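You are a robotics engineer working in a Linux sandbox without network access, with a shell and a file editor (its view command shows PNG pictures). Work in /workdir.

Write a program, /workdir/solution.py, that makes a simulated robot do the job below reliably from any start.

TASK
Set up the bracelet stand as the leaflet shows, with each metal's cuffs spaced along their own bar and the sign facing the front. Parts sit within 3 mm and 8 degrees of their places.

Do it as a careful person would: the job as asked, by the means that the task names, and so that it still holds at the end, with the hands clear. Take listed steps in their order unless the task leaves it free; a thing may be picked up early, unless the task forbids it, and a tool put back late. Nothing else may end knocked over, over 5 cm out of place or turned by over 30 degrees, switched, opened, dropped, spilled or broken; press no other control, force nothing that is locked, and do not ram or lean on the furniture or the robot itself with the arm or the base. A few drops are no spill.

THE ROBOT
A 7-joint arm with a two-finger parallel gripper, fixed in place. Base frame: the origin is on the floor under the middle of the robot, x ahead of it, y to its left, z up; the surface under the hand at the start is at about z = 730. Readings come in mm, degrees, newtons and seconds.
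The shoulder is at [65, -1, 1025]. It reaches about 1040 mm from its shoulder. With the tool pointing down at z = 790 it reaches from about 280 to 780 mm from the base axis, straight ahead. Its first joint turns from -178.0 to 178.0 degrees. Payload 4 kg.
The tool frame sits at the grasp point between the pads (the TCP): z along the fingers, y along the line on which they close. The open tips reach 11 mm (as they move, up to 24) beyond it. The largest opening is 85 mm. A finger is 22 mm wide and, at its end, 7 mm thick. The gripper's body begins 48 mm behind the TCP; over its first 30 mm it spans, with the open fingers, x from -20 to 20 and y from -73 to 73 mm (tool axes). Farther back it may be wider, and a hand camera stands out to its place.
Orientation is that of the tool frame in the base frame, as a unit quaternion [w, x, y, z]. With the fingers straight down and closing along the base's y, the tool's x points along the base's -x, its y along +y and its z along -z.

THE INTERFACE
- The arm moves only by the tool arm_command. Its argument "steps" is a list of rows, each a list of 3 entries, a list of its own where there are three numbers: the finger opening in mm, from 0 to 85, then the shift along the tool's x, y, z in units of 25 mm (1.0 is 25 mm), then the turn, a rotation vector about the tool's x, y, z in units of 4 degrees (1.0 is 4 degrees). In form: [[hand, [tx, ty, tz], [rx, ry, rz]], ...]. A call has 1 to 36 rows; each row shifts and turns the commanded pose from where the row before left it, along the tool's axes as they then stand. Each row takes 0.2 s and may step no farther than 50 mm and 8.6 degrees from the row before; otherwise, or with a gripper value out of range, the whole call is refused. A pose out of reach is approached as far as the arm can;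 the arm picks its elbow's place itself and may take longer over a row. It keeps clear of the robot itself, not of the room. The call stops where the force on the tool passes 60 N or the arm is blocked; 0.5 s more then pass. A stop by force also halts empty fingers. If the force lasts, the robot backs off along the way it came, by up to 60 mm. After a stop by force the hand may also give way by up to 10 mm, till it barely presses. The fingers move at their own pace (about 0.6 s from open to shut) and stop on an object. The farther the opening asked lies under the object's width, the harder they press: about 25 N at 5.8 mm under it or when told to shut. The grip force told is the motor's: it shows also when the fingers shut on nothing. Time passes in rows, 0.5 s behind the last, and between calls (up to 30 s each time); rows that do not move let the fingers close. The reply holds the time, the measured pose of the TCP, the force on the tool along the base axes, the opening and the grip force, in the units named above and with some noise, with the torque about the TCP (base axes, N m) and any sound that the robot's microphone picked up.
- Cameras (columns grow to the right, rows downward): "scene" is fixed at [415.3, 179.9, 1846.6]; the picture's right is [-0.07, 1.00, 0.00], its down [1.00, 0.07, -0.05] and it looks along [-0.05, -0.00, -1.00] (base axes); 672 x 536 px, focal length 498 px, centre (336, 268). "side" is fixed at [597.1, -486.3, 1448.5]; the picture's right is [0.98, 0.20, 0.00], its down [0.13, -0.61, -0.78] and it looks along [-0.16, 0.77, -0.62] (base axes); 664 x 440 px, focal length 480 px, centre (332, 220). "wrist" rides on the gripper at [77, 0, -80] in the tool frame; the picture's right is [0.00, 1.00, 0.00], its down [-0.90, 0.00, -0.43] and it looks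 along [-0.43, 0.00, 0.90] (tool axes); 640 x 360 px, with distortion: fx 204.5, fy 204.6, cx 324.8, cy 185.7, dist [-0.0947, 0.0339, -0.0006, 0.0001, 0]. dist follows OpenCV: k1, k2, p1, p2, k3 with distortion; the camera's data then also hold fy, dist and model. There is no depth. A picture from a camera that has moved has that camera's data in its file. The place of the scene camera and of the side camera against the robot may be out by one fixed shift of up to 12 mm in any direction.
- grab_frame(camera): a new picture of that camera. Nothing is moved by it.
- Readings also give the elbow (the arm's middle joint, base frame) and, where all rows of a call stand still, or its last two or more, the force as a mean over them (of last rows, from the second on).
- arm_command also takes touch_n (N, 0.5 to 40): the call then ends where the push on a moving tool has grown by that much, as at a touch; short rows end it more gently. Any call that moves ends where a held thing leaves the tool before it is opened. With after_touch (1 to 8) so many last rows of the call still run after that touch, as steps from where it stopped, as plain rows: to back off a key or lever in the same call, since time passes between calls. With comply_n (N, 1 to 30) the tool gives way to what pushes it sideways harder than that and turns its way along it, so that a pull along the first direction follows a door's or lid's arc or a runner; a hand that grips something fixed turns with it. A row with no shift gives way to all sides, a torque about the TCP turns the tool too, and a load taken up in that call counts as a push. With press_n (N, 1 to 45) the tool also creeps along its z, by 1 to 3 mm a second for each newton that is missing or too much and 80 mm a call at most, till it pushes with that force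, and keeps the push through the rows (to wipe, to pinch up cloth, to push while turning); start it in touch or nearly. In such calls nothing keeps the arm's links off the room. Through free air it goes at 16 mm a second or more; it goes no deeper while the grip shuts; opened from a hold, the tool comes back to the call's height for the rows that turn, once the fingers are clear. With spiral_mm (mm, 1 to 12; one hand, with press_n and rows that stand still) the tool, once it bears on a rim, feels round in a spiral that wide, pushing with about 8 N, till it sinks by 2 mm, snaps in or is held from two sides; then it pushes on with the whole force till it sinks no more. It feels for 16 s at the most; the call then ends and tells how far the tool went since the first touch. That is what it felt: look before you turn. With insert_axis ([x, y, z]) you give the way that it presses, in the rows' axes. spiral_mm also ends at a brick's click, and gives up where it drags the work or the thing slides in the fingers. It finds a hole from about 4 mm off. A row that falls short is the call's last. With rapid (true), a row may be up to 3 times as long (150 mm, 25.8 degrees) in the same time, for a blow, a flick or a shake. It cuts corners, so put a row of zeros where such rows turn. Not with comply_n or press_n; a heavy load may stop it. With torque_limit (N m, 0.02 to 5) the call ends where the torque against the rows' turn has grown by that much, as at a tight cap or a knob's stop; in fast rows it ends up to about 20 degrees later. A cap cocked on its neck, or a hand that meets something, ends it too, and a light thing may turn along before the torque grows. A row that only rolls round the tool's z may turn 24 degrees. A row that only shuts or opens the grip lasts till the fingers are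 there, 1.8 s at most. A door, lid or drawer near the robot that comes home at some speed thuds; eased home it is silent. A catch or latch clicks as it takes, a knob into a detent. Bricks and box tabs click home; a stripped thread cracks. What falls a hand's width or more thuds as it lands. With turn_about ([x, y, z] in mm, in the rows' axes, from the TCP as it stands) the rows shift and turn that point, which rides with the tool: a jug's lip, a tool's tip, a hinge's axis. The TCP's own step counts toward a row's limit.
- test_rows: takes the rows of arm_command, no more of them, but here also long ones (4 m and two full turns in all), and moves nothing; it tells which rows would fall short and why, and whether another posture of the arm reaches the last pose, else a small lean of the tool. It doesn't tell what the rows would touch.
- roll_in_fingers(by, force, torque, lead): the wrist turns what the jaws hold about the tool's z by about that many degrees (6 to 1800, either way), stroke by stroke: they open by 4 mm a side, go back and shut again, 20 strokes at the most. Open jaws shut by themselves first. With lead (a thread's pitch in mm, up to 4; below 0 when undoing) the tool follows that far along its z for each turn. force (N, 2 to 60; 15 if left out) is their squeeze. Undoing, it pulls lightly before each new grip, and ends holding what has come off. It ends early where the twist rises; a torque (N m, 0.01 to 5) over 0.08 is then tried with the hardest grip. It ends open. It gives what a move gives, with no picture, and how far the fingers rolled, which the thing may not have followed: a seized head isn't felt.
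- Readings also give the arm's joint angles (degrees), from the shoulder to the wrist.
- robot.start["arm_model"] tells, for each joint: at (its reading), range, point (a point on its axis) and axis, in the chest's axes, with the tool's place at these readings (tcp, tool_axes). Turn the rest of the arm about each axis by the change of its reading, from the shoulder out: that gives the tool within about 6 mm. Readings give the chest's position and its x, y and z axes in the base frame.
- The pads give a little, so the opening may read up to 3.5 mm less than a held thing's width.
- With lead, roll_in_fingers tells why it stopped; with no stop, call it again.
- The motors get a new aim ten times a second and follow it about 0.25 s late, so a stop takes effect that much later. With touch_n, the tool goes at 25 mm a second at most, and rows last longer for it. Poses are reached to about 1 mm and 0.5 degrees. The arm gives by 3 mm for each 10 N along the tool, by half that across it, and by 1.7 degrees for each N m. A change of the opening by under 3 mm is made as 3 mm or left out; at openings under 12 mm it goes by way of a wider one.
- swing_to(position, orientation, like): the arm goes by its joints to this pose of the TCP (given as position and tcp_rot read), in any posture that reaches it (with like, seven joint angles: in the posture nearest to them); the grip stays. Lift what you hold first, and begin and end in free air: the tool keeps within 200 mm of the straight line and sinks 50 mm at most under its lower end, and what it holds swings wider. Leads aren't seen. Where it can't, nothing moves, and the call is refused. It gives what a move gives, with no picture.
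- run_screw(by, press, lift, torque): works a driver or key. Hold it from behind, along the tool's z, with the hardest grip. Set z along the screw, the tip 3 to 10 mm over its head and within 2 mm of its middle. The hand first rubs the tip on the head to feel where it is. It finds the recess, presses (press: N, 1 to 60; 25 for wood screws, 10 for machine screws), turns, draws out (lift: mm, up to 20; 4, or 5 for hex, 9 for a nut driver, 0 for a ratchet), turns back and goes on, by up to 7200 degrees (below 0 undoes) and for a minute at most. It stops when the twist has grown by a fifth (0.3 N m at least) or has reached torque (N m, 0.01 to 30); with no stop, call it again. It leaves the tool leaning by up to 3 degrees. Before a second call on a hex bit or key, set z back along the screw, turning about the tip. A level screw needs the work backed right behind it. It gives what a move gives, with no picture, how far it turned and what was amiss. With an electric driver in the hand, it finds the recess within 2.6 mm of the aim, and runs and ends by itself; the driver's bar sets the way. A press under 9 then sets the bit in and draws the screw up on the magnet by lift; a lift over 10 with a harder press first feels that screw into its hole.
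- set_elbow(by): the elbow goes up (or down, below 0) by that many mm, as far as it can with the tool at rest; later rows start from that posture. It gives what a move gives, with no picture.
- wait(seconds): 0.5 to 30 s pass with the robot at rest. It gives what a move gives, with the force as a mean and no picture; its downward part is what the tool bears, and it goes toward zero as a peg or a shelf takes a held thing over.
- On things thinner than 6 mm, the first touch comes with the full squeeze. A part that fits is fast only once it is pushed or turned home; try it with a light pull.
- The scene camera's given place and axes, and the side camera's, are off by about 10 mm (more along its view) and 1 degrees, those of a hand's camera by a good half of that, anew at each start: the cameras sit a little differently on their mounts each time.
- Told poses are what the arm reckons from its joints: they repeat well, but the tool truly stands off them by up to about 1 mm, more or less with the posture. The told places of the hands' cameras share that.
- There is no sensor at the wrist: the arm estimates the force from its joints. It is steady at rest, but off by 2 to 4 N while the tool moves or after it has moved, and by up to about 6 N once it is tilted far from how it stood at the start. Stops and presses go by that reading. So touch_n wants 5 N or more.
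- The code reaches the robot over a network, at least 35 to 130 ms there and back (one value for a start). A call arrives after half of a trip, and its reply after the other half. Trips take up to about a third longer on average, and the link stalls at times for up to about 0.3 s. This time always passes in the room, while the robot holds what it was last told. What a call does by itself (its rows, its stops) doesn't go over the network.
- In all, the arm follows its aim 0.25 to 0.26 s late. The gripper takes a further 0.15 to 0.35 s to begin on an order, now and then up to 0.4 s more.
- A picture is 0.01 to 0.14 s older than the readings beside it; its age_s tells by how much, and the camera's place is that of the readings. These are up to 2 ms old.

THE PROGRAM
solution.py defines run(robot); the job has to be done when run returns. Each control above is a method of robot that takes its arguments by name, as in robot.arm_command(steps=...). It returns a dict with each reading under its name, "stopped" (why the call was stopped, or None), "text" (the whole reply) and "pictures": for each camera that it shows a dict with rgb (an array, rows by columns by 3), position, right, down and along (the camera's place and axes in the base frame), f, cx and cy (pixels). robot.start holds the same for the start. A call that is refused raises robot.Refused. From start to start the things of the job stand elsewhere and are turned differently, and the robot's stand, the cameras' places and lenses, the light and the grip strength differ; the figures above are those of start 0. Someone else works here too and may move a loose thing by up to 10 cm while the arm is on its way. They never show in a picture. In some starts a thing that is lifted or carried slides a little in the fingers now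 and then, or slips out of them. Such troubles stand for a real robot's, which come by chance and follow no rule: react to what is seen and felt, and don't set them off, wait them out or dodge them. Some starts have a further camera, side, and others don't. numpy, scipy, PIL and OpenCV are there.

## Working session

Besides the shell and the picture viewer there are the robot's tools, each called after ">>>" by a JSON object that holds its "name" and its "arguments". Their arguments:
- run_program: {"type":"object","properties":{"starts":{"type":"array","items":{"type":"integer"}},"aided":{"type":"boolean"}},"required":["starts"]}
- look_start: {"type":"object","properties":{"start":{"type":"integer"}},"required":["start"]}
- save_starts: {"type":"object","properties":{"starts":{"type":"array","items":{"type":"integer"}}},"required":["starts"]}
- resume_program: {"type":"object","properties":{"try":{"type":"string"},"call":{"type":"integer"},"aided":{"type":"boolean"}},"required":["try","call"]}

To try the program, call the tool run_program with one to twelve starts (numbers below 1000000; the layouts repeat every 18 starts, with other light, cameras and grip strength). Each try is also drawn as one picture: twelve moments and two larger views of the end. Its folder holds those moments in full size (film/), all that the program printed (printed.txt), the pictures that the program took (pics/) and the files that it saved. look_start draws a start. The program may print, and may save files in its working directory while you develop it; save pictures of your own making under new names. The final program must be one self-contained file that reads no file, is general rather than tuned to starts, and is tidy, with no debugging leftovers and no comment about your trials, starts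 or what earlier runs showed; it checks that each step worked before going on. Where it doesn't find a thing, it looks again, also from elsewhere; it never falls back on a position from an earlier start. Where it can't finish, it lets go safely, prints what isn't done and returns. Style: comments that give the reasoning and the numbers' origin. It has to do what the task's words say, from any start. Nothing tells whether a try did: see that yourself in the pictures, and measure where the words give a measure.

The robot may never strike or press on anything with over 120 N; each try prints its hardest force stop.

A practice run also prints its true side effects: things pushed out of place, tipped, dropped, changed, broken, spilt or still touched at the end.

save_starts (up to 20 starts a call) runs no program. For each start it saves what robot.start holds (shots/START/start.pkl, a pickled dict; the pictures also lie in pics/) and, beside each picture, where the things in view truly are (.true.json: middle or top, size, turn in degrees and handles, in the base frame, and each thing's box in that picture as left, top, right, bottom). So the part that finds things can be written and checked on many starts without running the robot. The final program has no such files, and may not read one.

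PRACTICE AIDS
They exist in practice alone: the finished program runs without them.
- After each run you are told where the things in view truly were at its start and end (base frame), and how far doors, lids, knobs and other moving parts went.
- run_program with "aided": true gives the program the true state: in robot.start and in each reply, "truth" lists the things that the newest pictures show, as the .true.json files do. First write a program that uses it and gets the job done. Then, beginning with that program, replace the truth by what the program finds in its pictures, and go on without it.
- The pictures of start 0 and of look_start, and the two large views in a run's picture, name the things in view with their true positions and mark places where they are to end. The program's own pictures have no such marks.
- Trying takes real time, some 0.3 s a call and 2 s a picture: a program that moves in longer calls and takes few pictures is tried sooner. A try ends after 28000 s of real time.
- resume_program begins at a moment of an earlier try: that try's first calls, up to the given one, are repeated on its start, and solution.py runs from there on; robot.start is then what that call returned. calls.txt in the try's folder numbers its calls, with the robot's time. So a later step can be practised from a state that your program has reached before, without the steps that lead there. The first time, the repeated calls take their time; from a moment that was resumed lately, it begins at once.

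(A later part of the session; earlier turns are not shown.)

```bash
cd /workdir && cat src/a_geometry.py src/b_kit.py
```

```text
"""Sets up the bracelet stand in the order of its leaflet.

Everything is planned in the stand's frame: the origin lies on top of the base board, midway
between its two long slots; u runs to the right (to the cuff racks), v to the back (to the
leaflet), z up. Lengths are in mm, angles in degrees, poses are 4 x 4 matrices.

The sizes of the kit were measured by triangulation in hand-camera pictures; the places of the
parts on the finished stand are read off the leaflet. Where the kit lies, how the hand camera sits
on its mount and where each part is are found anew, by fitting these shapes to edges in pictures.
"""
import functools
import itertools

import cv2
import numpy as np
from scipy.spatial.transform import Rotation


class Trouble(Exception):
    """A step did not go as it should; the text says what was seen or felt."""


# ---------------------------------------------------------------- poses

X, Y, Z = np.eye(3)


def pose(position=(0, 0, 0), rotation=np.eye(3)):
    T = np.eye(4)
    T[:3, :3], T[:3, 3] = rotation, position
    return T


def shift(x, y, z):
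    return pose((x, y, z))


def up(height):
    return shift(0, 0, height)


def turn(axis, degrees):
    return pose(rotation=cv2.Rodrigues(np.radians(degrees) * np.asarray(axis, float))[0])


def inverse(T):
    return pose(-T[:3, :3].T @ T[:3, 3], T[:3, :3].T)


def apply(T, points):
    return np.asarray(points, float) @ T[:3, :3].T + T[:3, 3]


def from_twist(twist):
    """The pose for three shifts and a rotation vector in degrees."""
    return shift(*twist[:3]) @ turn(twist[3:], 1)


def to_twist(T):
    return np.r_[T[:3, 3], np.degrees(Rotation.from_matrix(T[:3, :3]).as_rotvec())]


def apart(A, B):
    """Distance and angle between two poses."""
    twist = to_twist(inverse(A) @ B)
    return np.linalg.norm(twist[:3]), np.linalg.norm(twist[3:])


def between(A, B, share):
    return A @ from_twist(share * to_twist(inverse(A) @ B))


def unit(vectors):
    return vectors / (np.linalg.norm(vectors, axis=-1, keepdims=True) + 1e-9)


def heading(degrees, elevation=0):
    a, e = np.radians([degrees, elevation])
    return np.array([np.cos(a) * np.cos(e), np.sin(a) * np.cos(e), np.sin(e)])


def hand_down(yaw, tilt=0, roll=0):
    """Fingers down with the camera's side towards yaw; tilt swings the tips to that side."""
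    return turn(Z, yaw) @ turn(X, 180) @ turn(Y, tilt) @ turn(X, roll)


# ---------------------------------------------------------------- shapes

class Solid:
    """A box, or a cylinder about its z; serves to tell what is hidden and what is in the way."""

    def __init__(self, T, half, is_round=False):
        self.T, self.half, self.is_round = T, np.asarray(half, float), is_round
        self.radius = np.linalg.norm(self.half)

    def moved(self, T):
        return Solid(T @ self.T, self.half, self.is_round)

    def local(self, points):
        return (points - self.T[:3, 3]) @ self.T[:3, :3]

    def distance(self, points):
        p = np.abs(self.local(points))
        if self.is_round:
            out = np.c_[np.hypot(p[:, 0], p[:, 1]), p[:, 2]] - self.half[1:]
        else:
            out = p - self.half
        return np.linalg.norm(np.maximum(out, 0), axis=1) + np.minimum(out.max(axis=1), 0)

    def hides(self, points, eye, grow):
        """Which of the points this solid, grown by so many mm, hides from the eye."""
        half = np.maximum(self.half + grow, 0.2)
        p = self.local(points)
        ray = self.local(eye) - p + 1e-9
        a, b = (-half - p) / ray, (half - p) / ray
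        enter, leave = np.minimum(a, b).max(axis=1), np.maximum(a, b).min(axis=1)
        if self.is_round:
            square = (ray[:, :2] ** 2).sum(axis=1)
            middle = -(p[:, :2] * ray[:, :2]).sum(axis=1) / square
            spread = middle ** 2 - ((p[:, :2] ** 2).sum(axis=1) - half[0] ** 2) / square
            spread = np.sqrt(np.maximum(spread, 0))
            enter, leave = np.maximum(enter, middle - spread), np.minimum(leave, middle + spread)
        return (enter < leave) & (leave > 0) & (enter < 1)

    def skin(self, spacing):
        """Points all over the surface."""
        counts = np.ceil(2 * self.half / spacing).astype(int) + 1 + self.is_round
        grid = np.stack(np.meshgrid(*[np.linspace(-1, 1, n) for n in counts]), -1).reshape(-1, 3)
        grid = grid[np.abs(grid).max(axis=1) > 0.999]
        if self.is_round:
            grid[:, :2] = unit(grid[:, :2]) * np.abs(grid[:, :2]).max(axis=1, keepdims=True)
        return apply(self.T, grid * self.half)


def box(centre, size):
    return Solid(pose(centre), np.divide(size, 2))


def cylinder(centre, radius, length, along_x=False):
    return Solid(pose(centre) @ turn(Y, 90 * along_x), (radius, radius, length / 2), True)


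def link(a, b, thickness, width):
    """A box between two points (y, z), so wide along x."""
    dy, dz = np.subtract(b, a)
    T = shift(0, *np.add(a, b) / 2) @ turn(X, np.degrees(np.arctan2(dz, dy)))
    return Solid(T, (width / 2, np.hypot(dy, dz) / 2, thickness / 2))


def edge(a, b, normal_1, normal_2, crease, polarity=0, spacing=2.5):
    """Rows of: point, direction, the two faces' normals, whether it shows as a crease, polarity."""
    a, b = np.asarray(a, float), np.asarray(b, float)
    length = np.linalg.norm(b - a)
    count = max(1, int(length / spacing))
    points = a + np.outer((np.arange(count) + 0.5) / count, b - a)
    rest = np.r_[(b - a) / length, normal_1, normal_2, crease, polarity]
    return np.c_[points, np.tile(rest, (count, 1))]


def prism_edges(outline, width, creases=True, spacing=2.5):
    """Edges of an anticlockwise outline in (y, z) that is drawn out along x."""
    corners = np.c_[np.zeros(len(outline)), outline]
    following = np.roll(corners, -1, axis=0)
    normals = unit(np.cross(following - corners, X))
    half, rows = X * width / 2, []
    for a, b, normal, before in zip(corners, following, normals, np.roll(normals, 1, axis=0)):
        rows += [edge(a + s * half, b + s * half, normal, s * X, creases, 0, spacing)
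                 for s in (-1, 1)]
        rows.append(edge(a - half, a + half, normal, before, creases and normal @ before < 0.8,
                         0, spacing))
    return np.vstack(rows)


def moved_edges(T, rows):
    turned = [rows[:, k:k + 3] @ T[:3, :3].T for k in (3, 6, 9)]
    return np.hstack([apply(T, rows[:, :3]), *turned, rows[:, 12:]])


def box_edges(centre, size, spacing=2.5):
    outline = np.array([(-1, -1), (1, -1), (1, 1), (-1, 1)]) * np.divide(size[1:], 2)
    return moved_edges(pose(centre), prism_edges(outline, size[0], spacing=spacing))


def lathe_edges(profile, spacing=2.5, facets=28):
    """Edges of a profile of (radius, z), given anticlockwise, that is spun about z."""
    corners = np.array([(r, 0, z) for r, z in profile], float)
    normals = unit(np.cross(Y, np.diff(corners, axis=0)))
    back, on = (turn(Z, s * 180 / facets)[:3, :3] for s in (-1, 1))
    rows = []
    for k, normal in enumerate(normals):
        if abs(normal[0]) > 0.1:
            rows.append(edge(corners[k], corners[k + 1], back @ normal, on @ normal, False, 0,
                             spacing))
        if k and corners[k, 0] > 0:
            rows.append(edge(corners[k] - Y / 2, corners[k] + Y / 2, normal, normals[k - 1],
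                             normal @ normals[k - 1] < 0.5))
    rows = np.vstack(rows)
    return np.vstack([moved_edges(turn(Z, 360 * k / facets), rows) for k in range(facets)])


def flat_edges(centre, size, polarity, spacing):
    """A level rectangle that is redder (+1) or less red (-1) inside than around it."""
    c = [np.add(centre, (a * size[0] / 2, b * size[1] / 2, 0))
         for a, b in ((-1, -1), (1, -1), (1, 1), (-1, 1))]
    return np.vstack([edge(c[k - 1], c[k], Z, Z, True, polarity, spacing) for k in range(4)])


class Shape:
    def __init__(self, edges, solids, twins=(np.eye(4),)):
        """twins are the turns that leave the shape as it looks."""
        self.edges, self.solids, self.twins = np.vstack(edges), solids, twins
        self.skin = np.vstack([s.skin(max(6, s.radius / 12)) for s in solids])


# ---------------------------------------------------------------- the kit

MAT_Z, TABLE_Z = -18, -27
TABLE_HEIGHT = 730                                   # in the robot's frame, as the task gives it
TABLE = ((0, 215, TABLE_Z), (1134, 780))              # middle of the top, size
MAT = ((35, 30, MAT_Z), (860, 320))
BOARD = ((35, -10, 0), (320, 210))
SLOT_U, SLOT_SIZE = 100, (10, 121)
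SIGN_V, SIGN_SLOT_SIZE = -103.7, (141.4, 7)
HOLE, HOLE_SIZE = (160, -40), (14.8, 14.8)
TAB_DEPTH, PEG_DEPTH, SIGN_DEPTH = 13.5, 13, 12
NOTCHES = ((-62, 55), (0, 85), (62, 115))            # v and z of their floors, front to back
BAR_RADIUS, BAR_END = 12, 12
CUFF_RADIUS, CUFF_WALL, CUFF_WIDTH = 29, 1.8, 13
CUFF_PLACES = (-55, 0, 55)                           # along the bar, from the view "from above"
CUFF_METALS = ("copper", "brass", "aluminium")       # front to back, as the leaflet shows
FLANGE_TOP, RING_HEIGHT = 10, 8
RACK_V, RACK_U, RAIL_TOP = (-70, 30, 130), (246, 424), 44
RACK_PLACES = (287, 335, 383)
SIDE_HOLDERS = ((-329, 70), (-377, 70))
SIGN_HOLDER = (-237, -102)
HALF_TURN = (np.eye(4), turn(Z, 180))


def side_shape():
    outline = [(-85, 0), (-60, 0), (-60, -TAB_DEPTH), (60, -TAB_DEPTH), (60, 0), (85, 0)]
    solids = [box((0, 0, -TAB_DEPTH / 2), (9, 120, TAB_DEPTH))]
    for (v, floor), (front, back) in zip(NOTCHES[::-1], ((31, 85), (-31, 31), (-85, -31))):
        top = floor + 15
        outline += [(back, top), (v + 9, top), (v + 6.5, top - 2.5), (v + 6.5, floor),
                    (v - 6.5, floor), (v - 6.5, top - 2.5), (v - 9, top), (front, top)]
        solids += [link((front, floor / 2), (back, floor / 2), floor, 9),
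                   link((front, floor + 7.5), (v - 8, floor + 7.5), 15, 9),
                   link((v + 8, floor + 7.5), (back, floor + 7.5), 15, 9)]
    return Shape([prism_edges(outline, 9)], solids)


def bar_shape():
    velvet = lathe_edges([(0, -94), (BAR_RADIUS, -94), (BAR_RADIUS, 94), (0, 94)], 5)
    ends = [((s * 103, 0, 0), (18, BAR_END, BAR_END)) for s in (-1, 1)]
    return Shape([moved_edges(turn(Y, 90), velvet)] + [box_edges(*end, 2) for end in ends],
                 [cylinder((0, 0, 0), BAR_RADIUS, 188, True)] + [box(*end) for end in ends],
                 [half @ turn(X, roll) for half in HALF_TURN for roll in (0, 90, 180, 270)])


def cuff_shape():
    def arc(radius, count):                          # the gap at the bottom spans 64 degrees
        angles = np.radians(np.linspace(-58, 238, count))
        return radius * np.c_[np.cos(angles), np.sin(angles)]

    outline = np.vstack([arc(CUFF_RADIUS, 45), arc(CUFF_RADIUS - CUFF_WALL, 45)[::-1]])
    middle = arc(CUFF_RADIUS - CUFF_WALL / 2, 15)
    solids = [link(a, b, 1.2, CUFF_WIDTH) for a, b in zip(middle, middle[1:])]
    return Shape([prism_edges(outline, CUFF_WIDTH, creases=False)], solids, HALF_TURN)


def post_shape():
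    profile = [(0, 0), (14.6, 0), (14.6, FLANGE_TOP), (8.3, FLANGE_TOP), (8.3, 40), (2, 62), (0, 62)]
    peg = ((0, 0, -PEG_DEPTH / 2), (13.8, 13.8, PEG_DEPTH))
    return Shape([lathe_edges(profile), box_edges(*peg, 1.2)],
                 [box(*peg), cylinder((0, 0, 5), 14.6, 10), cylinder((0, 0, 25), 8.3, 30),
                  cylinder((0, 0, 45), 5.4, 10), cylinder((0, 0, 56), 2, 12)],
                 [turn(Z, angle) for angle in (0, 90, 180, 270)])


def ring_shape():
    low, high = -RING_HEIGHT / 2, RING_HEIGHT / 2
    edges = lathe_edges([(9, low), (11, low), (11, high), (9, high), (9, low), (11, low)])
    corners = [10 * heading(angle)[:2] for angle in range(0, 361, 45)]
    walls = [link(a, b, 1.2, RING_HEIGHT).moved(turn(Y, 90)) for a, b in zip(corners, corners[1:])]
    return Shape([edges], walls, (np.eye(4), turn(X, 180)))


def fixture_shape():
    """What is fixed: mat, board, racks and holders."""
    edges = [flat_edges(*MAT, -1, 10), flat_edges(*BOARD, 1, 5),
             flat_edges((0, SIGN_V, 0), SIGN_SLOT_SIZE, -1, 3),
             flat_edges((*HOLE, 0), HOLE_SIZE, -1, 2)]
    edges += [flat_edges((s * SLOT_U, 0, 0), SLOT_SIZE, -1, 3) for s in (-1, 1)]
    solids = [box(np.subtract(top, (0, 0, depth / 2)), (*size, depth))
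              for (top, size), depth in ((MAT, 9), (BOARD, 18))]
    for v in RACK_V:
        solids += [box((u, v, 15), (8, 20, 66)) for u in RACK_U]
        solids.append(box((335, v, RAIL_TOP - 4), (170, 8, 8)))
        edges += [flat_edges((u, v, 48), (8, 20), 1, 3) for u in RACK_U]
        edges.append(flat_edges((335, v, RAIL_TOP), (170, 8), 1, 5))
    solids += [box((*place, -13), (21, 133, 10)) for place in SIDE_HOLDERS]
    solids += [box((*SIGN_HOLDER, -13), (153, 18, 10)), box((35, 152, -12), (26, 26, 12))]
    solids += [cylinder((u, 152, -16), 7.4, 4) for u in (110, 175)]
    edges.append(flat_edges((35, 152, -6), (25.6, 25.6), 1, 3))
    return Shape(edges, solids)


SIDE, BAR, CUFF, POST, RING = side_shape(), bar_shape(), cuff_shape(), post_shape(), ring_shape()
SIGN = Shape([box_edges((0, 0, 21), (140, 6, 42))], [box((0, 0, 21), (140, 6, 42))], HALF_TURN)
FIXTURES = fixture_shape()

# The leaflet is an A3 card that leans back by 30 degrees; its origin is the middle of its foot.
LEAFLET = Shape([moved_edges(turn(X, 60), flat_edges((0, 148, 0), (420, 297), 0, 10))],
                [box((0, 148, -3), (420, 297, 6)).moved(turn(X, 60))])

# Only to be kept clear of: the table, the wall at its left end and the cloth behind the racks.
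SURROUNDINGS = [box(TABLE[0] - 20 * Z, (*TABLE[1], 40)), box((-570, 200, 300), (40, 900, 700)),
                box((440, 350, TABLE_Z + 20), (300, 190, 40))]


def over(area, u, v, margin=0):
    (middle_u, middle_v, _), (length, width) = area
    return (abs(u - middle_u) < length / 2 + margin) & (abs(v - middle_v) < width / 2 + margin)


def ground(u, v):
    return np.where(over(BOARD, u, v), 0, np.where(over(MAT, u, v), MAT_Z, TABLE_Z))


# ---------------------------------------------------------------- the hand

def tip_reach(opening):
    """How far the tips stand beyond the TCP: they swing on links of 57 mm."""
    return np.sqrt(57.15 ** 2 - (opening / 2 - 5) ** 2) - 33


@functools.lru_cache(maxsize=None)
def hand_solids(opening):
    """Fingers and palm in the tool frame, as measured in side views of the hand."""
    pad, tip = opening / 2, tip_reach(opening)
    solids = [box((0, 0, -80), (42, 84, 40)), box((0, 0, -54), (30, 44, 12))]
    for s in (-1, 1):
        inner, outer = (s * (pad + 8), tip - 44), (s * (pad + 25.5), tip - 51)
        crank = (s * 60, -65 - 24 * (opening / 85) ** 1.2)
        solids += [box((0, s * (pad + 3.75), tip - 18.75), (22, 7.5, 37.5)),
                   box((0, s * (pad + 10.5), tip - 23), (15, 7, 35)),
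                   link(inner, outer, 12, 28), link(outer, crank, 13, 32),
                   link((s * 13, -77), inner, 12, 39), cylinder((0, *inner), 6, 30, True),
                   cylinder((0, *outer), 6.3, 29, True), cylinder((0, *crank), 7, 32, True)]
    return solids


# Behind the palm: wrist, hand camera on its stalk, and two housings, all with some mm to spare.
WRIST = [cylinder((0, 0, -165), 42, 130), cylinder((0, 0, -295), 55, 130),
         box((83, 0, -98), (46, 40, 44)), box((52, 0, -120), (36, 24, 30)),
         box((58, 0, -158), (50, 104, 42)), box((-45, 0, -104), (32, 36, 42))]


@functools.lru_cache(maxsize=None)
def hand_skin(opening, spacing):
    return np.vstack([s.skin(spacing) for s in hand_solids(opening)]
                     + [s.skin(max(spacing, 12)) for s in WRIST])


def clearance(points, solids, enough=20):
    """The least distance between the points and the solids, up to enough."""
    low, high = points.min(axis=0), points.max(axis=0)
    least = enough
    for solid in solids:
        middle, extent = solid.T[:3, 3], np.abs(solid.T[:3, :3]) @ solid.half + enough
        if np.all(middle + extent > low) and np.all(middle - extent < high):
            near = points[(np.abs(points - middle) < extent).all(axis=1)]
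            if len(near):
                least = min(least, solid.distance(near).min())
    return least
```

```bash
cd /workdir && cat src/c_vision.py
```

```text
# ---------------------------------------------------------------- vision

def told_pose(picture):
    axes = np.column_stack([picture["right"], picture["down"], picture["along"]])
    return pose(picture["position"], Rotation.from_matrix(axes).as_matrix())


def sample(image, pixels):
    """The image at pixels, an array (..., 2) of any shape."""
    flat = np.clip(pixels.reshape(-1, 2), -9, 9999).astype(np.float32)
    grid = np.resize(flat, (-(-len(flat) // 1024) or 1, 1024, 2))
    values = cv2.remap(image, grid, None, cv2.INTER_LINEAR, borderMode=cv2.BORDER_REPLICATE)
    return values.reshape(-1, *image.shape[2:])[:len(flat)].reshape(pixels.shape[:-1] + image.shape[2:])


class View:
    """A picture with its camera's pose, and the fingers that stood in front of it."""

    def __init__(self, picture, camera, fingers=()):
        self.picture, self.camera, self.fingers = picture, camera, fingers
        self.image = cv2.GaussianBlur(picture["rgb"].astype(np.float32), (0, 0), 0.7)

    @property
    def eye(self):
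        return self.camera[:3, 3]

    def project(self, points):
        """Pixels of the points, and whether they lie in the picture."""
        c = self.picture
        local = (points - self.eye) @ self.camera[:3, :3]
        depth = np.maximum(local[..., 2], 1e-3)
        x, y = local[..., 0] / depth, local[..., 1] / depth
        k1, k2, p1, p2, k3 = c.get("dist", np.zeros(5))
        r = x * x + y * y
        scale = 1 + r * (k1 + r * (k2 + r * k3))
        column = c["cx"] + c["f"] * (x * scale + 2 * p1 * x * y + p2 * (r + 2 * x * x))
        row = c["cy"] + c.get("fy", c["f"]) * (y * scale + 2 * p2 * x * y + p1 * (r + 2 * y * y))
        rows, columns = self.image.shape[:2]
        inside = (depth > 15) & (r < 3) & (column > 4) & (column < columns - 5)
        return np.stack([column, row], -1), inside & (row > 4) & (row < rows - 5)

    def unhidden(self, points, solids, grow=-0.5):
        """Which points are in plain sight. Solids shrink a little so as not to hide their own edges."""
        free = self.project(points)[1]
        rays = unit(points - self.eye)
        for group, by in ((self.fingers, grow + 1.5), (solids, grow)):
            for solid in group:
                middle = solid.T[:3, 3] - self.eye
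                aside = middle @ middle - np.maximum(rays @ middle, 0) ** 2
                test = free & (aside < (solid.radius + 2 * max(by, 0)) ** 2)
                if test.any():
                    free[test] = ~solid.hides(points[test], self.eye, by)
        return free

    def outline(self, shape, T):
        """The edge rows of the shape at T that face this camera as outlines or clear creases."""
        rows = shape.edges
        ray = unit(apply(inverse(T), self.eye) - rows[:, :3])
        a, b = (ray * rows[:, 6:9]).sum(axis=1), (ray * rows[:, 9:12]).sum(axis=1)
        shown = (a * b < 0) | ((rows[:, 12] > 0) & (np.minimum(a, b) > 0.25))
        end_on = np.abs((ray * rows[:, 3:6]).sum(axis=1)) > 0.96
        return moved_edges(T, rows[shown & ~end_on])

    def across(self, rows):
        """Pixels of edge rows, and the directions along and across the edges in the picture."""
        pixels = self.project(rows[:, :3])[0]
        along = unit(self.project(rows[:, :3] + 0.2 * rows[:, 3:6])[0] - pixels)
        return pixels, along, along[:, ::-1] * (1, -1)

    def match(self, rows, reach):
        """Seeks the colour step within reach pixels across each edge point.

        Returns whether one was found, how many pixels off it lies, and by how many pixels the
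        point moves towards it for a mm along u, v and z.
        """
        pixels, along, normal = self.across(rows)
        steps = np.arange(-reach - 1, reach + 1.01, 0.25)
        line = pixels[:, None] + steps[:, None] * normal[:, None]
        profile = sum(sample(self.image, line + k * along[:, None]) for k in (-1, 0, 1)) / 3
        slope, steps = profile[:, 4:] - profile[:, :-4], steps[2:-2]
        strength = np.linalg.norm(slope, axis=2) * (rows[:, 13:] * slope[..., 0] >= 0)
        inner = strength[:, 2:-2]
        peaks = inner * (inner >= strength[:, 1:-3]) * (inner >= strength[:, 3:-1])
        best = (peaks * np.exp(-0.5 * (steps[2:-2] / reach) ** 2)).argmax(axis=1)
        each = np.arange(len(rows))
        a, b, c = (strength[each, best + k] for k in (0, 2, 4))
        offset = steps[best + 2] + 0.5 * np.clip(0.5 * (a - c) / np.minimum(a - 2 * b + c, -1e-6), -1, 1)
        gain = np.stack([((self.project(rows[:, :3] + 0.1 * axis)[0] - pixels) * normal).sum(axis=1)
                         for axis in (X, Y, Z)], axis=1) / 0.1
        return peaks[each, best] > 5, offset, gain   # grain alone makes steps of up to about 4

    def explain(self, solids):
        """Works out the edges that are left on the table when all that is known is blanked out.

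        Each pixel of field holds the edge's direction as cos and sin of twice its angle, scaled
        down where the edge is faint, and whether the pixel counts.
        """
        c, (height, width) = self.picture, self.image.shape[:2]
        lens = np.array([[c["f"], 0, c["cx"]], [0, c.get("fy", c["f"]), c["cy"]], [0, 0, 1]])
        grid = np.dstack(np.meshgrid(np.arange(0.5, width, 2), np.arange(0.5, height, 2)))
        rays = cv2.undistortPoints(grid.reshape(-1, 1, 2), lens, c.get("dist"))[:, 0]
        rays = np.c_[rays, np.ones(len(rays))] @ self.camera[:3, :3].T
        ends = self.eye + rays * (self.eye[2] - TABLE_Z) / np.maximum(-rays[:, 2:], 0.05)
        counts = self.unhidden(ends, solids, 1.5) & over(TABLE, ends[:, 0], ends[:, 1], -3)
        counts = cv2.resize(counts.reshape(grid.shape[:2]).astype(np.uint8), (width, height),
                            interpolation=cv2.INTER_NEAREST)
        r, g, b = np.moveaxis(self.image + 4, 2, 0)
        cloth = cv2.morphologyEx(np.uint8((b > 1.15 * g) & (b > 1.4 * r)), cv2.MORPH_CLOSE, np.ones((9, 9)))
        counts[cv2.dilate(cv2.erode(cloth, np.ones((3, 3))), np.ones((9, 9))) > 0] = 0
        rows = FIXTURES.edges[self.project(FIXTURES.edges[:, :3])[1]]
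        lines = [self.project(rows[:, :3] + by * rows[:, 3:6])[0] for by in (-5, 5)]
        cv2.polylines(counts, list(np.stack(lines, 1).round().astype(np.int32)), False, 0, 3)
        dx, dy = (cv2.Sobel(self.image, cv2.CV_32F, *order, scale=1 / 8) for order in ((1, 0), (0, 1)))
        field = np.dstack([(dx * dx - dy * dy).sum(axis=2), 2 * (dx * dy).sum(axis=2)])
        field /= (dx * dx + dy * dy).sum(axis=2, keepdims=True) + 40
        self.field = np.dstack([field * counts[..., None], counts])
        self.edge_counts = cv2.integral((np.linalg.norm(self.field[..., :2], axis=2) > 0.4).astype(np.uint8))

    def is_busy(self, point, radius):
        """Whether enough edges are left within radius of the point for a thing to lie there."""
        (pixel,), (inside,) = self.project(point[None])
        reach = radius * self.picture["f"] / np.linalg.norm(point - self.eye)
        (x0, y0), (x1, y1) = np.clip([pixel - reach, pixel + reach], 0, self.image.shape[1::-1]).astype(int)
        sums = self.edge_counts
        return inside and sums[y1, x1] - sums[y0, x1] - sums[y1, x0] + sums[y0, x0] > 2 * reach

    def agreement(self, rows, offsets):
        """For each offset of the edges: summed agreement with the field, and the points that count."""
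        _, _, normal = self.across(rows)
        doubled = np.c_[normal[:, 0] ** 2 - normal[:, 1] ** 2, 2 * normal[:, 0] * normal[:, 1]]
        pixels, inside = self.project(rows[:, :3] + offsets[:, None])
        field = sample(self.field, pixels) * inside[..., None]
        return (field[..., :2] * doubled).sum(axis=(1, 2)), field[..., 2].sum(axis=1)


def twist_gain(points, gain, T):
    """Pixels per mm and per degree, for shifts along and turns about the axes of T."""
    lever = np.cross(points - T[:3, 3], gain)
    return np.c_[gain @ T[:3, :3], np.radians(lever @ T[:3, :3])]


def robust_step(gains, offsets, sigma, so_far, reach):
    """The step that best explains the offsets; sigma is how far each unknown may be from zero.

    Stray matches are weighted down. Errors along one edge are much alike, so a point counts as if
    it were good to one pixel only.
    """
    prior = 1 / np.square(sigma)
    step = np.zeros(len(prior))
    for scale in np.geomspace(reach, max(0.4, reach / 5), 6):
        weighted = gains.T / (1 + ((offsets - gains @ step) / scale) ** 2)
        step = np.linalg.solve(weighted @ gains + np.diag(prior), weighted @ offsets - prior * so_far)
    return step


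def fit(shape, T, views, solids, sigma, axes=np.eye(4), reaches=(6, 4, 2.5, 1.5)):
    """Moves the shape from T onto the edges in the views.

    sigma tells how far it may be off along and about axes (given in the shape's frame). Returns the
    pose, the share of its visible edge points that lie on edges, and their number.
    """
    start = T @ axes
    for reach in (*reaches, None):
        in_the_way = solids + [s.moved(T) for s in shape.solids]
        gains, offsets, seen = [np.zeros((0, 6))], [np.zeros(0)], 0
        for view in views:
            rows = view.outline(shape, T)
            rows = rows[view.unhidden(rows[:, :3], in_the_way)]
            if len(rows):
                found, offset, gain = view.match(rows, reach or 2.5)
                gains.append(twist_gain(rows[found, :3], gain[found], T @ axes))
                offsets.append(offset[found])
                seen += len(rows)
        gains, offsets = np.vstack(gains), np.concatenate(offsets)
        if reach:
            step = robust_step(gains, offsets, sigma, to_twist(inverse(start) @ T @ axes), reach)
            T = T @ axes @ from_twist(step) @ inverse(axes)
    return T, np.sum(np.abs(offsets) < 1) / max(seen, 1), seen


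def likeness(shape, T, views, solids, offsets=np.zeros((1, 3))):
    """How well the leftover edges in the views show the shape at T, for each offset; 1 at best."""
    in_the_way = solids + [s.moved(T) for s in shape.solids]
    total, count = np.zeros(len(offsets)), 25        # keeps scraps of an outline from winning
    for view in views:
        rows = view.outline(shape, T)
        rows = rows[view.unhidden(rows[:, :3], in_the_way)]
        if len(rows):
            score, seen = view.agreement(rows[::1 + len(rows) // 60], offsets)
            total, count = total + score, count + seen
    return total / count


def nearest(views, point, count):
    showing = [view for view in views if view.unhidden(point[None], [])[0]]
    return sorted(showing, key=lambda view: np.linalg.norm(view.eye - point))[:count]


def scan(shape, rests, views, area, spacing, keep):
    """The best poses of a shape that rests on the ground within area (u0, u1, v0, v1).

    rests are its possible poses over a point of the ground. Its outline hardly changes within a
    cell of 45 mm, so it is worked out once a cell and then slid about.
    """
    cell = np.arange(-22.5, 22.5, spacing) + spacing / 2
    slides = np.array([(a, b, 0) for a in cell for b in cell])
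    radius = 22.5 + np.linalg.norm(shape.skin, axis=1).max()
    results = []
    for u, v in itertools.product(np.arange(area[0] + 22.5, area[1] + 22.5, 45),
                                  np.arange(area[2] + 22.5, area[3] + 22.5, 45)):
        offsets = slides + np.outer(ground(u + slides[:, 0], v + slides[:, 1]) - ground(u, v), Z)
        middle = np.array([u, v, ground(u, v)], float)
        near = nearest(views, middle + 10 * Z, 3)
        if 2 * sum(view.is_busy(middle, radius) for view in near) > len(near):
            for rest in rests:
                scores = likeness(shape, pose(middle) @ rest, near, [], offsets)
                results.append((scores.max(), pose(middle + offsets[scores.argmax()]) @ rest))
    chosen = []
    for score, T in sorted(results, key=lambda result: -result[0]):
        rivals = sum(apart(T, other)[0] < 15 for other in chosen)
        if len(chosen) < keep and rivals < 3 and score > 0.08:
            chosen.append(T)
    return chosen


def find_mat(pictures):
    """The stand's frame to some mm, from the green mat as seen in the pictures, or None."""
    size = 4.0                                       # mm a pixel of the plan view
    x, y = np.meshgrid(*[np.arange(-1200, 1200, size)] * 2)
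    plan = np.dstack([x, y, np.full_like(x, TABLE_HEIGHT + MAT_Z - TABLE_Z)])
    green = np.zeros(x.shape, np.float32)
    for picture in pictures:
        view = View(picture, told_pose(picture))
        pixels, inside = view.project(plan)
        r, g, b = np.moveaxis(sample(view.image, pixels) + 4, 2, 0)
        green += inside & (g > 1.14 * r) & (b > 0.72 * g) & (b < 1.3 * g)
    green = np.minimum(green, 1)
    a, b = np.meshgrid(*[np.arange(-135, 136) * size] * 2)

    def best_at(yaw):
        c, s = heading(yaw)[:2]
        u, v = a * c + b * s, b * c - a * s
        bare = over(MAT, u, v) & ~over(BOARD, u, v)
        pattern = np.where(bare, 1, -1.0 * over(MAT, u, v, 25)).astype(np.float32) / np.float32(bare.sum())
        _, score, _, (column, row) = cv2.minMaxLoc(cv2.matchTemplate(green, pattern, cv2.TM_CCORR))
        return score, yaw, x[row + 135, column + 135], y[row + 135, column + 135]

    rough = max(best_at(yaw) for yaw in range(0, 360, 4))[1]
    score, yaw, x0, y0 = max(best_at(rough + d) for d in np.arange(-3, 3.1, 0.5))
    # Parts and the arm cover some of the mat, so well under all of it shows green.
    return shift(x0, y0, TABLE_HEIGHT - TABLE_Z) @ turn(Z, yaw) if score > 0.3 else None
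```

```bash
cd /workdir && cat src/d_arm.py src/e_bench.py
```

```text
# ---------------------------------------------------------------- the arm

class Arm:
    """Kinematics and motion, in the robot's frame."""

    def __init__(self, robot):
        self.robot, self.reading = robot, robot.start
        model = robot.start["arm_model"]
        chest = pose(robot.start["chest position"], np.transpose(robot.start["chest axes"]))
        self.zero, self.limits = np.array(model["at"]), np.array(model["range"])
        self.points = apply(chest, model["point"])
        self.axes = unit(np.array(model["axis"]) @ chest[:3, :3].T)
        axes = Rotation.from_matrix(np.transpose(model["tool_axes"])).as_matrix()
        self.tool_at_zero = chest @ pose(model["tcp"], axes)
        self.wrist_length = np.linalg.norm(self.points[5] - self.tool_at_zero[:3, 3])
        # Rows go on from the commanded pose, which no reply tells, so it is kept here.
        self.aim = self.tool = pose(robot.start["position"], self.tool_at_zero[:3, :3])
        self.opening = 85

    @property
    def width(self):
        return self.reading["gripper_width"]

    def note(self, reading):
        w, x, y, z = reading["tcp_rot"]
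        self.reading = reading
        self.tool = pose(reading["position"], Rotation.from_quat([x, y, z, w]).as_matrix())

    def forward(self, joints):
        """The tool's pose at these joint angles, and a point and the direction of each axis."""
        T, points, axes = np.eye(4), [], []
        for point, axis, angle in zip(self.points, self.axes, joints - self.zero):
            points.append(apply(T, point))
            axes.append(T[:3, :3] @ axis)
            R = turn(axis, angle)[:3, :3]
            T = T @ pose(point - R @ point, R)
        return T @ self.tool_at_zero, np.array(points), np.array(axes)

    def solve(self, T):
        """Joint angles for T with the elbow up (third joint at zero), limits aside; or None."""
        wrist = apply(T, (0, 0, -self.wrist_length)) - self.points[0]
        swing = np.degrees(np.arctan2(wrist[1], wrist[0]))
        yaw = np.degrees(np.arctan2(T[1, 1], T[0, 1])) + 90
        joints, free = np.array([swing, 30, 0, 90, 0, 60, yaw - swing]), [0, 1, 3, 4, 5, 6]
        for _ in range(25):
            now, points, axes = self.forward(joints)
            spin = cv2.Rodrigues(T[:3, :3] @ now[:3, :3].T)[0].ravel()
            error = np.r_[T[:3, 3] - now[:3, 3], 300 * spin]
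            if np.linalg.norm(error) < 0.05:
                return (joints + 180) % 360 - 180
            J = np.vstack([np.cross(axes, now[:3, 3] - points).T, 300 * axes.T])[:, free]
            step = np.degrees(np.linalg.solve(J.T @ J + 50 * np.eye(6), J.T @ error))
            joints[free] += step * min(1, 25 / np.abs(step).max())
        return None

    def posture(self, T):
        """Joint angles for T if it is reached with room to spare, away from singular postures."""
        joints = self.solve(T)
        if joints is None:
            return None
        low, high = (self.limits + np.outer([10, 10, 0, 2.5, 60, 6, 15], (1, -1))).T
        low[3], low[5] = 22, 15                      # elbow and wrist stay bent
        return joints if np.all((low <= joints) & (joints <= high)) else None

    def face(self, azimuth):
        """Takes up a plain posture high over the table: elbow up, camera away from the base."""
        for radius, height, tilt in itertools.product((470, 530), (330, 390), (0, 15)):
            T = turn(Z, azimuth) @ shift(radius, 0, TABLE_HEIGHT + height) @ hand_down(0, tilt)
            x, y, z, w = Rotation.from_matrix(T[:3, :3]).as_quat().tolist()
            try:
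                self.note(self.robot.swing_to(position=T[:3, 3].tolist(), orientation=[w, x, y, z],
                                              like=self.solve(T).tolist()))
            except self.robot.Refused:
                continue
            self.aim = self.tool if self.reading["stopped"] else T
            return not self.reading["stopped"]
        return False

    def send(self, poses, **options):
        """One row for each pose. Returns why the arm stopped on the way, or None."""
        for first in range(0, len(poses), 36):
            path = [self.aim] + poses[first:first + 36]
            twists = [to_twist(inverse(a) @ b) for a, b in zip(path, path[1:])]
            rows = [[self.opening, (t[:3] / 25).tolist(), (t[3:] / 4).tolist()] for t in twists]
            self.note(self.robot.arm_command(steps=rows, **options))
            self.aim = path[-1]
            if self.reading["stopped"]:
                # The commanded pose then lies on the rows' line, as far along as the tool got.
                line = [between(a, b, s) for a, b in zip(path, path[1:]) for s in np.linspace(0, 1, 9)]
                self.aim = min(line, key=lambda T: np.dot(apart(T, self.tool), (1, 3)))
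                if np.dot(apart(self.aim, self.tool), (1, 3)) > 5:
                    self.aim = self.tool
                return self.reading["stopped"]
        return None

    def follow(self, path, step, **options):
        """Goes through the poses of path by up to step mm a row, starting and ending gently."""
        path = [self.aim] + list(path)
        rows_needed = [max(d / step, a / min(7, step / 4), 1e-6)
                       for d, a in (apart(a, b) for a, b in zip(path, path[1:]))]
        marks = np.r_[0, np.cumsum(rows_needed)]
        ramp = 3 if step > 12 else 1
        count = next(n for n in itertools.count(1)
                     if sum(min(k + 1, n - k, ramp) for k in range(n)) >= marks[-1] * ramp)
        speeds = np.array([min(k + 1, count - k, ramp) for k in range(count)], float)
        poses = []
        for mark in np.cumsum(speeds) / speeds.sum() * marks[-1]:
            k = min(np.searchsorted(marks, mark), len(path) - 1) - 1
            poses.append(between(path[k], path[k + 1], (mark - marks[k]) / rows_needed[k]))
        return self.send(poses, **options)

    def raise_elbow(self):
        """Rows that turn the wrist let the elbow drift aside; the plans count on it being up."""
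        if abs(self.reading["joint angles"][2]) > 25:
            self.note(self.robot.set_elbow(by=60))

    def set_fingers(self, opening):
        self.opening = float(opening)
        return self.send([self.aim])


# ---------------------------------------------------------------- the bench

class Bench:
    """What is known of the table, and looks and moves in the stand's frame."""

    def __init__(self, robot):
        self.robot, self.arm = robot, Arm(robot)
        self.told_mount = inverse(self.arm.tool) @ told_pose(robot.start["pictures"]["wrist"])
        self.mount_error = np.eye(4)
        self.frame = self.surveyed_frame = None      # the stand's frame in the robot's
        self.things = []
        self.held = self.in_hand = None              # the part in the fingers, its pose in the tool

    @property
    def tool(self):
        return inverse(self.frame) @ self.arm.tool

    @property
    def aim(self):
        return inverse(self.frame) @ self.arm.aim

    @property
    def mount(self):
        return self.told_mount @ self.mount_error

    def solids(self, but=()):
        """The solids of all loose things whose places are known."""
        if self.held:
            self.held.T = self.tool @ self.in_hand
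        return [s for thing in self.things if thing not in but for s in thing.solids()]

    def obstacles(self, but=()):
        return self.solids(but) + FIXTURES.solids + SURROUNDINGS

    # ------------------------------------------------------------ looking

    def picture(self, camera="wrist"):
        picture = self.robot.grab_frame(camera=camera)["pictures"][camera]
        if camera == "wrist":                        # fresher than the reading after the last move
            self.arm.tool = told_pose(picture) @ inverse(self.told_mount)
        return picture

    def view(self, picture, tool=None):
        """The hand camera's picture in the stand's frame; with tool, the view it would have there."""
        if tool is None:
            tool = inverse(self.frame) @ told_pose(picture) @ inverse(self.told_mount)
        fingers = [s.moved(tool) for s in hand_solids(round(self.arm.width))]
        return View(picture, tool @ self.mount, fingers)

    def look(self):
        """Takes a picture, and sets the frame right for this spot by the fixed things in it.

        The tool truly stands up to 1 mm off its told pose, and differently in each posture.
        """
        picture = self.picture()
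        self.frame = self.surveyed_frame
        T = fit(FIXTURES, np.eye(4), [self.view(picture)], self.solids(),
                (0.7, 0.7, 0.7, 0.1, 0.1, 0.1), self.tool, (3, 2, 1.5))[0]
        self.frame = self.surveyed_frame @ T
        return self.view(picture)

    def viewpoint(self, target, distance, yaw, tilt=0):
        """The tool's pose that has the target a little over the picture's middle, off the fingers."""
        T = hand_down(yaw, tilt)
        return pose(target - apply(T @ self.mount, distance * unit(np.array([0, -0.15, 1])))) @ T

    def calibrate(self, pictures):
        """Finds the frame and the camera's error on its mount together, from the fixed things.

        Each picture may also be off by a shift of its own, the arm's error in that posture.
        Returns the share of the edge points that ended on edges.
        """
        count = len(pictures)
        sigma = np.r_[20, 20, 3, 0.1, 0.1, 3, 8, 8, 8, 1, 1, 1, np.full(3 * count, 0.4)]
        unknown, start = np.zeros(len(sigma)), self.frame
        for reach in (12, 9, 6, 4, 2.5, 1.5, 1.5):
            gains, offsets, seen = [], [], 0
            for k, picture in enumerate(pictures):
                view = self.view(picture)
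                view.camera = shift(*-unknown[12 + 3 * k:15 + 3 * k]) @ view.camera
                rows = view.outline(FIXTURES, np.eye(4))
                rows = rows[view.unhidden(rows[:, :3], self.solids() + FIXTURES.solids)]
                found, offset, gain = view.match(rows, reach)
                points, gain = rows[found, :3], gain[found]
                gains.append(np.hstack([twist_gain(points, gain, np.eye(4)),
                                        -twist_gain(points, gain, view.camera),
                                        np.kron(np.eye(count)[k], gain)]))
                offsets.append(offset[found])
                seen += len(rows)
            offsets = np.concatenate(offsets)
            unknown += robust_step(np.vstack(gains), offsets, sigma, unknown, reach)
            self.frame = self.surveyed_frame = start @ from_twist(unknown[:6])
            self.mount_error = from_twist(unknown[6:12])
        return np.sum(np.abs(offsets) < 1) / max(seen, 1)

    # ------------------------------------------------------------ moving

    def posture(self, T):
        return self.arm.posture(self.frame @ T)

    def room(self, poses, opening, obstacles, load=(), spacing=8):
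        """The least clearance of the hand, and of the points that it carries, at these poses."""
        points = np.vstack([hand_skin(round(opening), spacing), *load])
        return min(clearance(apply(T, points), obstacles) for T in poses)

    def move(self, path, step, touch=None):
        """Goes through the poses of path; with touch (N), returns whether it met something."""
        options = {"touch_n": touch} if touch else {}
        stopped = self.arm.follow([self.frame @ T for T in path], step, **options)
        if stopped and not touch:
            raise Trouble(f"the arm stopped on its way: {stopped}")
        return bool(stopped)

    def miss(self):
        """The shift that makes up for where the tool has come to rest beside its aim."""
        return pose(np.clip((self.aim - self.tool)[:3, 3], -1, 1) * (1, 1, 0))

    def raised(self, T, height):
        """T lifted to that height, or as near it as the arm reaches, and the joint angles there."""
        lift = max(height - T[2, 3], 0)
        for less in np.arange(0, lift, 15):
            joints = self.posture(up(lift - less) @ T)
            if joints is not None:
                return up(lift - less) @ T, joints
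        return T, self.arm.solve(self.frame @ T)

    def route(self, goal):
        """Straight up, across and straight down to goal: the lowest such way that is clear.

        The way across is even in the joint angles, so the wrist never turns the wrong way round.
        """
        load = [apply(self.in_hand, self.held.shape.skin)] if self.held else []
        obstacles, opening = self.obstacles([self.held]), max(self.arm.width, self.arm.opening)
        best = (5, None)                             # less room than 5 mm is no way at all
        for height in range(int(min(self.aim[2, 3], goal[2, 3])), 420, 15):
            (a, joints_a), (b, joints_b) = self.raised(self.aim, height), self.raised(goal, height)
            if joints_a is None or joints_b is None:
                break
            count = 2 + int(np.dot(apart(a, b), (1, 3)) / 20)
            across = [inverse(self.frame) @ self.arm.forward(joints)[0]
                      for joints in np.linspace(joints_a, joints_b, count)[1:-1]]
            room = self.room([a, b], opening, obstacles, load)
            if room > best[0]:
                room = min(room, self.room([a, *across], opening, obstacles, load))
            if room > best[0]:
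                best = (room, [a, *across, b, goal])
            if room >= 15:                           # covers the corners that the arm cuts
                break
        if best[1] is None:
            raise Trouble("there is no clear way for the hand")
        return best[1]

    def travel(self, goal):
        """Takes the hand to goal, with a halt over the start and over the goal."""
        lifted, *across, _ = self.route(goal)
        step = 30 if self.held else 45
        if apart(lifted, self.aim)[0] > 1:
            self.move([lifted], step)
        self.move(across, step)
        if apart(goal, self.aim)[0] > 1:
            self.move([goal], step)
        self.arm.raise_elbow()

    def visit(self, viewpoints):
        """Travels to the first of the viewpoints that is in reach and clear; tells if there was one."""
        obstacles = self.obstacles()
        for T in viewpoints:
            if self.posture(T) is not None and self.room([T, up(40) @ T], self.arm.width, obstacles) > 15:
                self.travel(T)
                return True
        return False
```

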